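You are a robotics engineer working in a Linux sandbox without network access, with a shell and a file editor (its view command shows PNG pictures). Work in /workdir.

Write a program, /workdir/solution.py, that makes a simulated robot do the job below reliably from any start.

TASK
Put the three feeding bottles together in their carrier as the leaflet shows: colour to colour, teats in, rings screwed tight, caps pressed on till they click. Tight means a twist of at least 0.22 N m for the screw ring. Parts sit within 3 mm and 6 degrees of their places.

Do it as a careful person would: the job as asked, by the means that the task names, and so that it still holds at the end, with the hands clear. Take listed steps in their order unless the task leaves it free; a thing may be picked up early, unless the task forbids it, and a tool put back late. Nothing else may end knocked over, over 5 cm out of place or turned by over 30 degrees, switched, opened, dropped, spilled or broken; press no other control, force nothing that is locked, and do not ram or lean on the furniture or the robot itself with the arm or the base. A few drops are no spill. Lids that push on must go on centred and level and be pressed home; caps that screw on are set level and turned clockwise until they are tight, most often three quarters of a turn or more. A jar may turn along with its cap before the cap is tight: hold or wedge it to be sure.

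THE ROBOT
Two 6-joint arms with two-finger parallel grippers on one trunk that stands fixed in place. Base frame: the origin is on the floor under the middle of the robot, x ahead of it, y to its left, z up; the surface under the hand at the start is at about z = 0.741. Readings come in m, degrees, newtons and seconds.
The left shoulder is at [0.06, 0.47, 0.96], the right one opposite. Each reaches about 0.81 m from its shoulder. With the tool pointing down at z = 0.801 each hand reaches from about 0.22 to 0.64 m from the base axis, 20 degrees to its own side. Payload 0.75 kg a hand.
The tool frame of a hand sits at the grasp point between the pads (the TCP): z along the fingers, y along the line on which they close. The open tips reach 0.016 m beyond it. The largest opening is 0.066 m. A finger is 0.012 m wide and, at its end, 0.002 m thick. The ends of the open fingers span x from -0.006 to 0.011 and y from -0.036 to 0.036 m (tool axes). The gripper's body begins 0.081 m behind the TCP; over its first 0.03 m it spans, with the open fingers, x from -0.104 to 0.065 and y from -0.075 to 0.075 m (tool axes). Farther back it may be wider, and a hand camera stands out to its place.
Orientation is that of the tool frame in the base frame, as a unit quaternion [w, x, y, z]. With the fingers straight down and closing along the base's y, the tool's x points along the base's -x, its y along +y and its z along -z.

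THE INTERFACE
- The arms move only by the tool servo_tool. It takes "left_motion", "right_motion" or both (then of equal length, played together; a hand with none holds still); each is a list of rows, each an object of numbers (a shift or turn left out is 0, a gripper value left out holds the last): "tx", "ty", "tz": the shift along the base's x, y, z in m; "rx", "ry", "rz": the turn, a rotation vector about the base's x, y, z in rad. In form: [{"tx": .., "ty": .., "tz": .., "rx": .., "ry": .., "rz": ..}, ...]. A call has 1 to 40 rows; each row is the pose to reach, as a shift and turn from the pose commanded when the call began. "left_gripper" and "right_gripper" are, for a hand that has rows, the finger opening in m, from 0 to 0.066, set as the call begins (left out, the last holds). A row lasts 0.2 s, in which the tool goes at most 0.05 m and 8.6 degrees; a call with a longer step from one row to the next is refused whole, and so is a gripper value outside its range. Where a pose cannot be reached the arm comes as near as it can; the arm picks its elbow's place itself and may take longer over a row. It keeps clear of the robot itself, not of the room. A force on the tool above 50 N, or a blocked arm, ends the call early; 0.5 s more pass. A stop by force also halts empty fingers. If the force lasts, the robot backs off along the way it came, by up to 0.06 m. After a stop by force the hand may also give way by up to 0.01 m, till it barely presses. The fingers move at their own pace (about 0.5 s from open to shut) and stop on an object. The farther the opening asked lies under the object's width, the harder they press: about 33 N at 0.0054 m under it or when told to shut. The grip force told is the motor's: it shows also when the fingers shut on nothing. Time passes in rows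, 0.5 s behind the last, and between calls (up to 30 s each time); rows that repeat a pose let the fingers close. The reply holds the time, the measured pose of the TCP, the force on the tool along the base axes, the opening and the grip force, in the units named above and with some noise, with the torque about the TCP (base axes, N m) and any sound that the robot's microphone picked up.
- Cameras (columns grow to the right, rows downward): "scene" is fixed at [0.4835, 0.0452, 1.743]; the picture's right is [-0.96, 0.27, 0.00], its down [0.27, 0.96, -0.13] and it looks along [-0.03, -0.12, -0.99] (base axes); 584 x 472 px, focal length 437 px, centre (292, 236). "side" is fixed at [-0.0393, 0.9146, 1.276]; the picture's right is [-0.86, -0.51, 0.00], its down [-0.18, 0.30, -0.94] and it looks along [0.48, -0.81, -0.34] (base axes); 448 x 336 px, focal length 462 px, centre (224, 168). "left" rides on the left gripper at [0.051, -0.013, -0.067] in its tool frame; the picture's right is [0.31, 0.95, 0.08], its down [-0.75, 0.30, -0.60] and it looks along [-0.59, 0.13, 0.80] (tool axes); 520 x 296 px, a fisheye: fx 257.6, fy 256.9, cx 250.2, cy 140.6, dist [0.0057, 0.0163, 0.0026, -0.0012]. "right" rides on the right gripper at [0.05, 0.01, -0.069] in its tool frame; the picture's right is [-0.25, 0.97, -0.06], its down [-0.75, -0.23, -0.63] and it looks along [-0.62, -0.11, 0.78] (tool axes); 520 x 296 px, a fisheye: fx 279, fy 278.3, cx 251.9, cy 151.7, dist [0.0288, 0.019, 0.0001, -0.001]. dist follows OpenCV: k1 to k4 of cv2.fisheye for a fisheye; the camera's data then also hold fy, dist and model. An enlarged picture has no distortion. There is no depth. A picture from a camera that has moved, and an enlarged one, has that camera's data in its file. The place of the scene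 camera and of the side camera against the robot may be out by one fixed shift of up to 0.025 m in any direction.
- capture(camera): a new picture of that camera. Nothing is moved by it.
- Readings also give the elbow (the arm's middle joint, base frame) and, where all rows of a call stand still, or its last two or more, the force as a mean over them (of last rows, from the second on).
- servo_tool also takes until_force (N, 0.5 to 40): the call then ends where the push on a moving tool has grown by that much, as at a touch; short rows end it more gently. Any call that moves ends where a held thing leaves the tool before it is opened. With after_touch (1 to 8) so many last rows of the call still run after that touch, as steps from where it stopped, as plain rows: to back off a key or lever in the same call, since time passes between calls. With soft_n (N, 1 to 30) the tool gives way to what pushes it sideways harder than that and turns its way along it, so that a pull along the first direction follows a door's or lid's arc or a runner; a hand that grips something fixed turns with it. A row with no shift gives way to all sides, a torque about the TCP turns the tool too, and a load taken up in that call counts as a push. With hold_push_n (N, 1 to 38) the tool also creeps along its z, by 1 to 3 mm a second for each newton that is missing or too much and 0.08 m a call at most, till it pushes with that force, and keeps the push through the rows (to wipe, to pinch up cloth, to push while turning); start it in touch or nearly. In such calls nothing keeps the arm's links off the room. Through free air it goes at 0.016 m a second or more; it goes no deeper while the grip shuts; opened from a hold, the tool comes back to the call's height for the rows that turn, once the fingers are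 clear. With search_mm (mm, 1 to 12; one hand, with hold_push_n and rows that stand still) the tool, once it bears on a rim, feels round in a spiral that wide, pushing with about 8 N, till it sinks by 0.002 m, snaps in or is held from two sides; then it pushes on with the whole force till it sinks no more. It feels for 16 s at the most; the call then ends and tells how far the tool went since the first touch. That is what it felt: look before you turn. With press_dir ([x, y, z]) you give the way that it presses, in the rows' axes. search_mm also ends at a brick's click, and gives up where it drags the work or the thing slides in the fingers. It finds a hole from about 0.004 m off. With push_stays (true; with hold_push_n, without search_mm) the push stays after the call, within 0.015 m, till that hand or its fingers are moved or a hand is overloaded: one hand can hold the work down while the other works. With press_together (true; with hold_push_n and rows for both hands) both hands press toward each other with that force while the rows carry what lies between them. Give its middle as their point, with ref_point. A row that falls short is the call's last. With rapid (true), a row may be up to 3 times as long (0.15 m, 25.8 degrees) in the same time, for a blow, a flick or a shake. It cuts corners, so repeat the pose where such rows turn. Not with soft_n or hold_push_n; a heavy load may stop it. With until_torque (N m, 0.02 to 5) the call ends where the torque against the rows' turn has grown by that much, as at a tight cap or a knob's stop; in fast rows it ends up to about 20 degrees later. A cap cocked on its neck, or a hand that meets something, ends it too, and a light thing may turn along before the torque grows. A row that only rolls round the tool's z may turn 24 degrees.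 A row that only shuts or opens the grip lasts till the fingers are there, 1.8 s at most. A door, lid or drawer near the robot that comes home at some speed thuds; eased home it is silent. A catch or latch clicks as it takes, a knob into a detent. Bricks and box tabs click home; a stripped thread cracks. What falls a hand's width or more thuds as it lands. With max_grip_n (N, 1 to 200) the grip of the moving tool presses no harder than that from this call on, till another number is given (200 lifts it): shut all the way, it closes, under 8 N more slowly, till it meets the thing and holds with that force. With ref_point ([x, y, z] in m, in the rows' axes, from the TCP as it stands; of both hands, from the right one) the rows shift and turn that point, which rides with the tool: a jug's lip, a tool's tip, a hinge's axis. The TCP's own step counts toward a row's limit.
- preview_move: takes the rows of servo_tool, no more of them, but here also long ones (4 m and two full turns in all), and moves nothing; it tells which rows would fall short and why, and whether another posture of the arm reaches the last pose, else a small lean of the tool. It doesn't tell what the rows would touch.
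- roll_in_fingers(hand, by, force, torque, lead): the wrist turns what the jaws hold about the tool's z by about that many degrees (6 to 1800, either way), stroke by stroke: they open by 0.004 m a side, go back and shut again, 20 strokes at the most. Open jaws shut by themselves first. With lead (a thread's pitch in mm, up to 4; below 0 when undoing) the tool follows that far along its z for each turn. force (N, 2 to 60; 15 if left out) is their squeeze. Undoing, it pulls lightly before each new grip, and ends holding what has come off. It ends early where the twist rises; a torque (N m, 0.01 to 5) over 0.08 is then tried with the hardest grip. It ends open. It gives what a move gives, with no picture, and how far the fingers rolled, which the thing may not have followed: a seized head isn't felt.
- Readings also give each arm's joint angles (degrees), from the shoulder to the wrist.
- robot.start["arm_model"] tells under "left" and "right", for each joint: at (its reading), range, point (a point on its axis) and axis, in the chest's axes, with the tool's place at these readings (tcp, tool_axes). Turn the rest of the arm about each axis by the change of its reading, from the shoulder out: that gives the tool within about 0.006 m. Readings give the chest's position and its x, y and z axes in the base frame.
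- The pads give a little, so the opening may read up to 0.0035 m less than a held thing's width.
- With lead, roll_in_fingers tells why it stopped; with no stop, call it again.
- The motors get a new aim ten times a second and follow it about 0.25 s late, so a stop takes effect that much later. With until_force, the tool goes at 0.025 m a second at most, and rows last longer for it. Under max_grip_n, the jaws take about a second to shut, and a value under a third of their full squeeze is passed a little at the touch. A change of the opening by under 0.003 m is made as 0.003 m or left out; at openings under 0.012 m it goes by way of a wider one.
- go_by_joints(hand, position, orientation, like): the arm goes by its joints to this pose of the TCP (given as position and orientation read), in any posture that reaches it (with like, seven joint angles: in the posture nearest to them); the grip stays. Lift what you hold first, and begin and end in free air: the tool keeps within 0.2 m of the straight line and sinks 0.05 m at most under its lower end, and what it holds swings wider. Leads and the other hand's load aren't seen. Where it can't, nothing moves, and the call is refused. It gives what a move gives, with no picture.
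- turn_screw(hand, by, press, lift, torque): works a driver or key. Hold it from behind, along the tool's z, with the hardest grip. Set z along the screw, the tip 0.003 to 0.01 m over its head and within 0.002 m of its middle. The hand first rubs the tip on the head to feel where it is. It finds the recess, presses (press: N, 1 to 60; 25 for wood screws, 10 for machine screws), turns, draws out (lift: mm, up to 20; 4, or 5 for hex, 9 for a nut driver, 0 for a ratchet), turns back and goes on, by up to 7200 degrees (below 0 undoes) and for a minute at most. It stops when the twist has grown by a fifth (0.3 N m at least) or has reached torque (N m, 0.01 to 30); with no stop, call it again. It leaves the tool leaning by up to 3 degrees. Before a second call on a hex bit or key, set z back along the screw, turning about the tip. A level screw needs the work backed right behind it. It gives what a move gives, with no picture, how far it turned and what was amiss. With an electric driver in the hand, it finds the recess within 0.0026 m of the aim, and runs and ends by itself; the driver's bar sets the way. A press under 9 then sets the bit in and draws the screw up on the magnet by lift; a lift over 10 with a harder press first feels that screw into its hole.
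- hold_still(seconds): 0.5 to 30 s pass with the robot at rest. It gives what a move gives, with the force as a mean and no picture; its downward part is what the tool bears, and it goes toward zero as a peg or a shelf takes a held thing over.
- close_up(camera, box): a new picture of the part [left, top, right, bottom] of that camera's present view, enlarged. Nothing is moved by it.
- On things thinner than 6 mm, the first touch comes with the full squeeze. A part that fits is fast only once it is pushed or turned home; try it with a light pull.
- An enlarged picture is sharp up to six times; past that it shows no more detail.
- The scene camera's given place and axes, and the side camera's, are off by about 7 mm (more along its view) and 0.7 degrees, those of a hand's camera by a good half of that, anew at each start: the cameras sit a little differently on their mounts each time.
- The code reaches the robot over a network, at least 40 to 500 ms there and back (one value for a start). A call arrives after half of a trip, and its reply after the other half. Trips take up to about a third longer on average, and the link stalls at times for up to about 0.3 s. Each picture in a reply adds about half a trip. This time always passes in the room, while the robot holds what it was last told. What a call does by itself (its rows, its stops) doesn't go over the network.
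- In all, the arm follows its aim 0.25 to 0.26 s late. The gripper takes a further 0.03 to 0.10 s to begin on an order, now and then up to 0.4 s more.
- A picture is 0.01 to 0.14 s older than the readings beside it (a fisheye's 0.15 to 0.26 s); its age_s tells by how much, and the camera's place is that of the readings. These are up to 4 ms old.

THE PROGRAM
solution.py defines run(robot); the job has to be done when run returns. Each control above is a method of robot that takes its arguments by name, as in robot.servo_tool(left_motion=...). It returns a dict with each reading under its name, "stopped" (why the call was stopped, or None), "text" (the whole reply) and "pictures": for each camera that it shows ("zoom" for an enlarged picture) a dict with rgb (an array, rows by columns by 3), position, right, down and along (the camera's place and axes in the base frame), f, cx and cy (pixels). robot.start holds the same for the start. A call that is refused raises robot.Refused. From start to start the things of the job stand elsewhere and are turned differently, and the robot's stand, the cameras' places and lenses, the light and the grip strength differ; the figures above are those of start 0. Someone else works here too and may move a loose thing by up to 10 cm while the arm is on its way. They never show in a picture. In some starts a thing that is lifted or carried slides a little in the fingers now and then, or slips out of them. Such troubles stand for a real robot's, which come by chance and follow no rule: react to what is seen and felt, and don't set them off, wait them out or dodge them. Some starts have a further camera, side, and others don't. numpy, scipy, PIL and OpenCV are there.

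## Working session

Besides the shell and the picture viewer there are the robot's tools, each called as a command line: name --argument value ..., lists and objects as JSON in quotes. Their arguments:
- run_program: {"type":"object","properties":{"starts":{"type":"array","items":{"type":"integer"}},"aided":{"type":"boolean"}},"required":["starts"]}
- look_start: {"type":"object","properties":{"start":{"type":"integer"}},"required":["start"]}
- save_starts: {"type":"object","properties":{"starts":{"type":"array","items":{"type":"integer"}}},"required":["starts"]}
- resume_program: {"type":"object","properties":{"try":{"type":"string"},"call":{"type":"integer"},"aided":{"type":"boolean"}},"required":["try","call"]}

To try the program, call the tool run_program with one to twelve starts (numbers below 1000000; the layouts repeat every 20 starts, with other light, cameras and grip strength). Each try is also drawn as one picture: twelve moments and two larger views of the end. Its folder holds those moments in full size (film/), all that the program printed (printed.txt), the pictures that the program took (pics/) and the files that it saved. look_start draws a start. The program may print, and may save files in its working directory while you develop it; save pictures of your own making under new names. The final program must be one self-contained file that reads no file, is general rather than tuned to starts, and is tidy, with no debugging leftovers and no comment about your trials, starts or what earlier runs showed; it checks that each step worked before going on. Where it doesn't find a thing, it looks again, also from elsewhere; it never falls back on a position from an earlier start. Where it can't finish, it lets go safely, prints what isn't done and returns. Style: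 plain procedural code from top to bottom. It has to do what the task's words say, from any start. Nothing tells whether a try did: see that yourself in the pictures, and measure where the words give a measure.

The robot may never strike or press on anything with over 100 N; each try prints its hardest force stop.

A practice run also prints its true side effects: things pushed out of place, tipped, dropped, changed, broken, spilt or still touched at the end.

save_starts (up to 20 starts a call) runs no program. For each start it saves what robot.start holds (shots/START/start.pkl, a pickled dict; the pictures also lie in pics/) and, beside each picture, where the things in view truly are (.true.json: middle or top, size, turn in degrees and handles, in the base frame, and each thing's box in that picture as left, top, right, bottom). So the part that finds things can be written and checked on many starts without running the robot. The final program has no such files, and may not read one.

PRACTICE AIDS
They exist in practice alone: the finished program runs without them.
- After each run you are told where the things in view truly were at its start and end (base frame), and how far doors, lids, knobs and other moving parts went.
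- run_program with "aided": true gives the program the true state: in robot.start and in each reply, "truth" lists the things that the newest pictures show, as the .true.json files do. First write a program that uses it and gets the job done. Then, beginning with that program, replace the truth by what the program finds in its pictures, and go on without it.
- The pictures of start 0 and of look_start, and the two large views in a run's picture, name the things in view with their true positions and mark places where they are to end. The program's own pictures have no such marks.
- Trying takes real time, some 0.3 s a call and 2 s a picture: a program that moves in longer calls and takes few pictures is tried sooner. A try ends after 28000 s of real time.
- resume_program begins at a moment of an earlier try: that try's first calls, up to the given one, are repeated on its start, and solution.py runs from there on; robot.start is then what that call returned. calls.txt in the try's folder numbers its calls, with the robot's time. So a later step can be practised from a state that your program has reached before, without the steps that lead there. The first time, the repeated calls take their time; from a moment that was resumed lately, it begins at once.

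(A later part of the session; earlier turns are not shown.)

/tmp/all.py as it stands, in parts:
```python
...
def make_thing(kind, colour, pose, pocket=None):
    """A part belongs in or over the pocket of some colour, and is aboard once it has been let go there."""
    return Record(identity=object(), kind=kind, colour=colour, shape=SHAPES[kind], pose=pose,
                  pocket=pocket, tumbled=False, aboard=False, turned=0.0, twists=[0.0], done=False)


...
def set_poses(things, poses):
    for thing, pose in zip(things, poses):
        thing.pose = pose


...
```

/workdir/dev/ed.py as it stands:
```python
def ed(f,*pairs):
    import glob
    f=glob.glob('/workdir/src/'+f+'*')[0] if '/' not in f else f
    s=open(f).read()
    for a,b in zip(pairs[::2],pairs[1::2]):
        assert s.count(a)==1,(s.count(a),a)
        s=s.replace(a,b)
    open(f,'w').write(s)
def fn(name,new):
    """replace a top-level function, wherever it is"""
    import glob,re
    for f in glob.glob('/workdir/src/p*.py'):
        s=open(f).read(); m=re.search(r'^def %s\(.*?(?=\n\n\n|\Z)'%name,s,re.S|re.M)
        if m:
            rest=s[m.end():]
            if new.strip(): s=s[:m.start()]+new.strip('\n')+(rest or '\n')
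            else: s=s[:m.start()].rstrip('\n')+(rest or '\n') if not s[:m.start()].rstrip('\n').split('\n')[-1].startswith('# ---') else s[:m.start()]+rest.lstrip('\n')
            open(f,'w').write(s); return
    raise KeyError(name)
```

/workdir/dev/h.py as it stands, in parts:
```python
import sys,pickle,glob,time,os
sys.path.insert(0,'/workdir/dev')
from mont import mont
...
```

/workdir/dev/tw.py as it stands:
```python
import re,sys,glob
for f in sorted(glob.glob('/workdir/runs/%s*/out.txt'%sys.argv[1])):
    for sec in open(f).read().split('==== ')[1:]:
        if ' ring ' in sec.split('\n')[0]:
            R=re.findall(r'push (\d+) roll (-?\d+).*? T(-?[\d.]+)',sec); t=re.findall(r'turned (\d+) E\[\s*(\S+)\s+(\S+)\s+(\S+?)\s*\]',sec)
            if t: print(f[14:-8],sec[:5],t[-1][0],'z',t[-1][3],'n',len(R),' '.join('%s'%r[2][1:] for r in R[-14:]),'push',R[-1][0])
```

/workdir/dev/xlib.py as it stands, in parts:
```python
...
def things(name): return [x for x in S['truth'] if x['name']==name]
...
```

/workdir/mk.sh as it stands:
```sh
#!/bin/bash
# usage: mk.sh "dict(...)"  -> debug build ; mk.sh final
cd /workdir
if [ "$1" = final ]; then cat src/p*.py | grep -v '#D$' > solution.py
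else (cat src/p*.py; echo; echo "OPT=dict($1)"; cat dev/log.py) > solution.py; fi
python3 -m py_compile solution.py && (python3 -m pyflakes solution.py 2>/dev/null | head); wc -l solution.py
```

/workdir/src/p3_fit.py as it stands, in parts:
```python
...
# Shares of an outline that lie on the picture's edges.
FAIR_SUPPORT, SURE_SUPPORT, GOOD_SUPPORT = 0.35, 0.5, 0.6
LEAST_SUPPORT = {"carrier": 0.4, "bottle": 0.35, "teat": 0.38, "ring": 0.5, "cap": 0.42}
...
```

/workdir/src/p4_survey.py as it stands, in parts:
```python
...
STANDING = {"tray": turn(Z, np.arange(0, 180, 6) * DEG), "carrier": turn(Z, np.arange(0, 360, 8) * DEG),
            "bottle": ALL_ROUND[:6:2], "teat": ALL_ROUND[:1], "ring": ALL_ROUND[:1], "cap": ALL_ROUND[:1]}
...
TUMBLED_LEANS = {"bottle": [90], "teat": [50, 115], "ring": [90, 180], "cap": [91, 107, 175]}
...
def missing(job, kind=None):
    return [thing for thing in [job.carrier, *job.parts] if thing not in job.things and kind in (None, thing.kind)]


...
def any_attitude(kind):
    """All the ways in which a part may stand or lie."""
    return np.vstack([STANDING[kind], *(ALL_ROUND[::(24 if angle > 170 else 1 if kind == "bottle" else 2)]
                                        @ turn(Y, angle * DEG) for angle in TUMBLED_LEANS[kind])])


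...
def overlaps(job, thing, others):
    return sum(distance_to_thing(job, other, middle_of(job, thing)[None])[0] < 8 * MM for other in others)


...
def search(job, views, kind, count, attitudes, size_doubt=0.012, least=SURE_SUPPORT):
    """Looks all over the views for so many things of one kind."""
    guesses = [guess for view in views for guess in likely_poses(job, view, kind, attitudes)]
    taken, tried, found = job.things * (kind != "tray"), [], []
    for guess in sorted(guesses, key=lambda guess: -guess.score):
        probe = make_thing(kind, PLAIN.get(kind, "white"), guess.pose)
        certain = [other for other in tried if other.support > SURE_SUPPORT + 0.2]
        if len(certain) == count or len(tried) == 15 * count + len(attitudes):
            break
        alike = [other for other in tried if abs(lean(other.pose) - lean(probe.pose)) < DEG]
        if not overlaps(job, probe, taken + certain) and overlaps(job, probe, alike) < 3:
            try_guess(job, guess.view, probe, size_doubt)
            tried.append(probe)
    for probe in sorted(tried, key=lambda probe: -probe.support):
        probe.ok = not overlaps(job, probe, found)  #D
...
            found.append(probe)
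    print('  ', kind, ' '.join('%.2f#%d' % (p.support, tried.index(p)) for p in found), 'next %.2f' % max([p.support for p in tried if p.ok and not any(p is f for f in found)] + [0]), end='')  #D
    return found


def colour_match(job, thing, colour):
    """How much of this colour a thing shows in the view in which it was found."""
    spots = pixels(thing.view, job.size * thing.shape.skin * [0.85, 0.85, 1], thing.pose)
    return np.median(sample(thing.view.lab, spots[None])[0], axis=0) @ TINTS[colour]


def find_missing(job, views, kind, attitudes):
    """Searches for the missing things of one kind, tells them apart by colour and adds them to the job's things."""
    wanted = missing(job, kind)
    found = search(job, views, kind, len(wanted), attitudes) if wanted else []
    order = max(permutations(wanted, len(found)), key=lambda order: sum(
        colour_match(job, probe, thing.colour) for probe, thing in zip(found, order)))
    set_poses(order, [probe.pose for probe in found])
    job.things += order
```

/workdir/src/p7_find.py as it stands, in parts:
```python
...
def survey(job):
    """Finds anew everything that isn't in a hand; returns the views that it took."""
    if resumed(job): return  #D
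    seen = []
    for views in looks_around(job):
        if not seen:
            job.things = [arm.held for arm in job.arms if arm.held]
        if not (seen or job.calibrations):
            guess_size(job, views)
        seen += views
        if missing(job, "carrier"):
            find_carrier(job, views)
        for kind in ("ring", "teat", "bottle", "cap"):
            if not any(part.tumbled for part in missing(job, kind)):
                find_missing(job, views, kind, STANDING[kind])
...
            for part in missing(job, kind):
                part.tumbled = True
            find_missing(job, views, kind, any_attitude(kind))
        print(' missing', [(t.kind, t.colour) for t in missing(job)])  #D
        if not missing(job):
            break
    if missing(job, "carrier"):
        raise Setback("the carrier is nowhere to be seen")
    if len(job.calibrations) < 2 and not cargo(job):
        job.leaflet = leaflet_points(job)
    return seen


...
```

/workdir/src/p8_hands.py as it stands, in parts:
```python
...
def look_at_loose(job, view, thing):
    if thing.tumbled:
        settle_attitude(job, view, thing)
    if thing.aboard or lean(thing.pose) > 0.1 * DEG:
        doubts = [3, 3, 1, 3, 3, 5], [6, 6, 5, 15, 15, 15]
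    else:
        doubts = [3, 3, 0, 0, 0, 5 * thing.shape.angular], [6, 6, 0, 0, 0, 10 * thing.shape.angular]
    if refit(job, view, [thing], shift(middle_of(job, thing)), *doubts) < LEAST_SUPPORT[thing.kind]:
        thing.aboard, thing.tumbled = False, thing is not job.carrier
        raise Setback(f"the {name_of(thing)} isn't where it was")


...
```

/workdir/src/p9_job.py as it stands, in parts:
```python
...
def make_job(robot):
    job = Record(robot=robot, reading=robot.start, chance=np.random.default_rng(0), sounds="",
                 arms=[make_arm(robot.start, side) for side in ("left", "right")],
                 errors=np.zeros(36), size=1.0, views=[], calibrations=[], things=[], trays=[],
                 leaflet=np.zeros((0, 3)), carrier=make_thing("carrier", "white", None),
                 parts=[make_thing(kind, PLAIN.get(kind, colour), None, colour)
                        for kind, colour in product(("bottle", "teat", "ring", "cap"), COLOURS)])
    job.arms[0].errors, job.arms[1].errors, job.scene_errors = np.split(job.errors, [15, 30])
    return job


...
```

```bash
cd /workdir && cat > /tmp/e.py <<'EOF'
import sys; sys.path.insert(0,'/workdir/dev')
from ed import *
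ed('p7','''        for kind in ("ring", "teat", "bottle", "cap"):
            if not any(part.tumbled for part in missing(job, kind)):
                find_missing(job, views, kind, STANDING[kind])
        for kind in TUMBLED_LEANS if job.calibrations else ():
            for part in missing(job, kind):
                part.tumbled = True
            find_missing(job, views, kind, any_attitude(kind))
''','''        for least, kind in product((CERTAIN_SUPPORT, SURE_SUPPORT), ("ring", "teat", "bottle", "cap")):
            find_missing(job, views, kind, least)
''')
fn('find_missing','''
def find_missing(job, views, kind, least):
    """Searches for the missing parts of one kind, tells them apart by colour and adds them to the job's things.
    Once the hands are at work, a part that isn't found for certain may have tumbled."""
    wanted = missing(job, kind)
    attitudes = any_attitude(kind) if any(part.tumbled for part in wanted) else STANDING[kind]
    found = search(job, views, kind, len(wanted), attitudes, least=least) if wanted else []
    order = max(permutations(wanted, len(found)), key=lambda order: sum(
        colour_match(job, probe, part.colour) for probe, part in zip(found, order)))
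    set_poses(order, [probe.pose for probe in found])
    job.things += order
    for part in missing(job, kind):
        part.tumbled = bool(job.calibrations)
''')
ed('p4','other.support > SURE_SUPPORT + 0.2]','other.support > CERTAIN_SUPPORT]','''        if len(found) < count and probe.support > least and not overlaps(job, probe, found):
''','''        ruled_out = found + job.false_finds * bool(probe.support < CERTAIN_SUPPORT and kind in TUMBLED_LEANS)
        if len(found) < count and probe.support > least and not overlaps(job, probe, ruled_out):
''')
ed('p3','FAIR_SUPPORT, SURE_SUPPORT, GOOD_SUPPORT = 0.35, 0.5, 0.6','FAIR_SUPPORT, SURE_SUPPORT, GOOD_SUPPORT, CERTAIN_SUPPORT = 0.35, 0.5, 0.6, 0.7')
ed('p9','things=[], trays=[],','things=[], trays=[], false_finds=[],')
ed('p8','''        thing.aboard, thing.tumbled = False, thing is not job.carrier
''','''        job.false_finds = job.false_finds[-2:] + [make_thing(thing.kind, thing.colour, thing.pose)]
        thing.aboard, thing.tumbled = False, thing is not job.carrier
''')
EOF
python3 /tmp/e.py; ./mk.sh "setbacks=3,resume='/workdir/runs/036_start219/job426.pkl',survey=True,until='pink cap'"
```

```text
1877 solution.py
```

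resume_program --try "036_start219" --call 426 --aided true

```text
start 219: the program ran to its end; ended at 1258 s after 142 calls; force stops 0; side effects: none; picture: runs/039_start219/film.png
truly, at the start (base frame, m): bottle carrier middle [0.54, 0.027, 0.755], turned 18.0 degrees; feeding bottle middle [0.557, 0.288, 0.79], turned -21.0 degrees; bottle teat middle [0.456, 0.182, 0.762], turned 169.0 degrees; feeding bottle middle [0.631, 0.262, 0.79], turned -125.0 degrees; bottle teat middle [0.525, 0.195, 0.762], turned 65.0 degrees; feeding bottle middle [0.471, 0.307, 0.79], turned -45.0 degrees; bottle teat middle [0.633, 0.192, 0.762], turned -168.0 degrees; screw ring middle [0.434, -0.21, 0.751], turned 140.0 degrees; teat cap middle [0.493, -0.3, 0.759], turned 110.0 degrees; screw ring middle [0.502, -0.225, 0.751], turned 131.0 degrees; teat cap middle [0.612, -0.302, 0.759], turned 59.0 degrees; screw ring middle [0.593, -0.198, 0.751], turned 125.0 degrees; teat cap middle [0.409, -0.306, 0.759], turned 89.0 degrees; bottle drying tray middle [0.547, 0.233, 0.742], turned -96.0 degrees; ring drying tray middle [0.518, -0.26, 0.742], turned -98.0 degrees
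truly, at the end (base frame, m): bottle carrier middle [0.317, -0.018, 0.755], turned 68.0 degrees; feeding bottle middle [0.287, -0.093, 0.794], turned -114.0 degrees; bottle teat middle [0.347, 0.058, 0.86], turned 149.0 degrees; feeding bottle middle [0.317, -0.018, 0.794], turned 155.0 degrees; bottle teat middle [0.287, -0.093, 0.86], turned 38.0 degrees; feeding bottle middle [0.346, 0.058, 0.794], turned -111.0 degrees; bottle teat middle [0.317, -0.018, 0.86], turned 136.0 degrees; screw ring middle [0.287, -0.093, 0.846], turned 146.0 degrees; teat cap middle [0.493, -0.3, 0.759], turned 110.0 degrees; screw ring middle [0.317, -0.018, 0.846], turned 120.0 degrees; teat cap middle [0.612, -0.302, 0.759], turned 59.0 degrees; screw ring middle [0.638, -0.16, 0.754], turned 71.0 degrees; teat cap middle [0.409, -0.306, 0.759], turned 89.0 degrees; ring drying tray middle [0.518, -0.26, 0.742], turned -98.0 degrees
Setback: the green ring isn't where it was
Setback: the green ring isn't on its place
Setback: the green ring isn't on its place
Not done: green ring, pink cap, blue cap, green cap
cpu 176 s, calls 143
```

```bash
cd /workdir; cut -c1-170 $(ls -d runs/* | tail -1)/out.txt | grep -v 'push 7\|^ (' | head -70; python3 dev/tw.py 039
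```

```text
   tray 0.96#0 0.87#1 next 0.00    #432 fit carrier+ sup 0.83 share 0.76 d[-2.6 -9.6  0.   0.   0.  -7.1] E[-0.   0.1 -0.4] tilt 0/0 yaw 0
   ring  next 0.64   cap 0.82#2 0.81#0 0.80#1 next 0.00   ring 0.56#0 next 0.41 missing []
==== green ring call 432 t 824
   grasp right cost 5.82 tilt 30 strain 0.00 crowd 0.10 site 9 [ 24.  46.  81. -36.  34.  65.]
      attitudes [(0.41, 180), (0.35, 91), (0.32, 90), (0.29, 91), (0.26, 1), (0.25, 90)]
    #434 fit ring sup 0.44 share 0.62 d[ 0.1 -0.1 -0.1 -0.5 -1.1  0.1] E[ -23.4 -143.3   -3.2] tilt 159/179
    #434 fit ring sup 0.44 share 0.65 d[ 1.9 -0.2 -2.7  4.1  1.4 -2.6] E[ -21.6 -143.5   -5.8] tilt 159/176
Setback: the green ring isn't where it was
     at call 434
   tray 0.96#0 0.89#1 next 0.00    #443 fit carrier+ sup 0.82 share 0.76 d[ 0.  0.  0.  0.  0. -0.] E[-0.   0.1 -0.4] tilt 0/0 yaw 0
   ring  next 0.67   cap 0.81#0 0.81#1 0.79#2 next 0.00   ring  next 0.55 missing [('ring', 'green')]
   tray 0.96#0 0.88#1 next 0.00   ring  next 0.58   ring  next 0.55 missing [('ring', 'green')]
   tray 0.96#0 0.84#1 next 0.00   ring  next 0.58   ring  next 0.57 missing [('ring', 'green')]
   tray 0.96#0 0.89#1 next 0.00   ring  next 0.57   ring  next 0.56 missing [('ring', 'green')]
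   ring  next 0.44   ring  next 0.44 missing [('ring', 'green')]
   ring  next 0.32   ring  next 0.32 missing [('ring', 'green')]
   ring  next 0.27   ring  next 0.29 missing [('ring', 'green')]
   ring  next 0.36   ring  next 0.36 missing [('ring', 'green')]
   ring  next 0.32   ring  next 0.31 missing [('ring', 'green')]
   ring  next 0.41   ring  next 0.41 missing [('ring', 'green')]
   ring  next 0.19   ring  next 0.19 missing [('ring', 'green')]
   ring  next 0.30   ring  next 0.30 missing [('ring', 'green')]
   ring  next 0.46   ring  next 0.46 missing [('ring', 'green')]
   ring  next 0.24   ring  next 0.24 missing [('ring', 'green')]
   ring  next 0.35   ring  next 0.35 missing [('ring', 'green')]
   ring  next 0.43   ring  next 0.44 missing [('ring', 'green')]
   ring  next 0.40   ring  next 0.35 missing [('ring', 'green')]
   ring  next 0.41   ring  next 0.41 missing [('ring', 'green')]
   ring  next 0.41   ring  next 0.40 missing [('ring', 'green')]
   ring  next 0.59   ring  next 0.60 missing [('ring', 'green')]
==== green ring call 497 t 1034
    #500 fit carrier+ sup 0.57 share 0.37 d[ 0.1  0.1  0.   0.   0.  -0.2] E[-0.1  0.2 -0.4] tilt 0/0 yaw 0
    #500 fit carrier+ sup 0.57 share 0.37 d[ 0.1  0.1  0.   0.   0.  -0.2] E[-0.1  0.2 -0.4] tilt 0/0 yaw 0
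    #500 fit ring sup 0.27 share 0.82 d[-4.9  3.8 -3.3 -1.1  0.2 -0. ] E[24.5 79.2  2.4] tilt 0/1
    #500 fit ring sup 0.44 share 0.73 d[-4.8  4.7 -6.8  4.6  0.6  0.1] E[24.7 80.  -1.2] tilt 0/5
    #500 fit ring sup 0.43 share 0.74 d[-4.6  4.2 -8.6  5.   0.2 -0.5] E[24.8 79.5 -2.9] tilt 0/5
Setback: the green ring isn't on its place
     at call 500
   tray 0.96#0 0.89#1 next 0.00    #509 fit carrier+ sup 0.82 share 0.76 d[-0.2 -0.1  0.   0.   0.   0.2] E[-0.   0.  -0.4] tilt 0/0 yaw 0
   ring  next 0.65   cap 0.81#0 0.81#1 0.79#2 next 0.00   ring  next 0.56 missing [('ring', 'green')]
   tray 0.96#0 0.89#1 next 0.00   ring  next 0.55   ring  next 0.56 missing [('ring', 'green')]
   tray 0.96#0 0.83#1 next 0.00   ring  next 0.57   ring  next 0.57 missing [('ring', 'green')]
   tray 0.96#0 0.89#1 next 0.00   ring  next 0.56   ring  next 0.56 missing [('ring', 'green')]
   ring  next 0.30   ring  next 0.26 missing [('ring', 'green')]
   ring  next 0.32   ring  next 0.32 missing [('ring', 'green')]
   ring  next 0.23   ring  next 0.22 missing [('ring', 'green')]
   ring  next 0.39   ring  next 0.39 missing [('ring', 'green')]
   ring  next 0.17   ring  next 0.17 missing [('ring', 'green')]
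   ring  next 0.32   ring  next 0.31 missing [('ring', 'green')]
   ring  next 0.37   ring  next 0.37 missing [('ring', 'green')]
   ring  next 0.39   ring  next 0.39 missing [('ring', 'green')]
   ring  next 0.45   ring  next 0.45 missing [('ring', 'green')]
   ring  next 0.18   ring  next 0.31 missing [('ring', 'green')]
   ring  next 0.35   ring  next 0.36 missing [('ring', 'green')]
   ring  next 0.33   ring  next 0.28 missing [('ring', 'green')]
   ring  next 0.18   ring  next 0.18 missing [('ring', 'green')]
   ring  next 0.33   ring  next 0.33 missing [('ring', 'green')]
   ring  next 0.57   ring  next 0.46 missing [('ring', 'green')]
   ring  next 0.34   ring  next 0.33 missing [('ring', 'green')]
==== green ring call 563 t 1241
    #566 fit carrier+ sup 0.57 share 0.36 d[ 0.2  0.1  0.   0.   0.  -0.2] E[-0.1  0.2 -0.4] tilt 0/0 yaw 0
    #566 fit carrier+ sup 0.57 share 0.36 d[ 0.1  0.1  0.   0.   0.  -0.3] E[-0.1  0.2 -0.4] tilt 0/0 yaw 0
    #566 fit ring sup 0.36 share 0.81 d[-5.8  3.5 -4.6 -1.4  3.4 -0. ] E[23.6 78.8  1.1] tilt 0/4
    #566 fit ring sup 0.44 share 0.70 d[-5.   4.7 -6.4  3.7  1.2 -0.1] E[24.5 80.  -0.8] tilt 0/4
    #566 fit ring sup 0.40 share 0.76 d[-6.2  8.6  1.4 11.5  3.6  0.7] E[23.3 83.9  7. ] tilt 0/12
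Setback: the green ring isn't on its place
     at call 566
Not done: green ring, pink cap, blue cap, green cap
```

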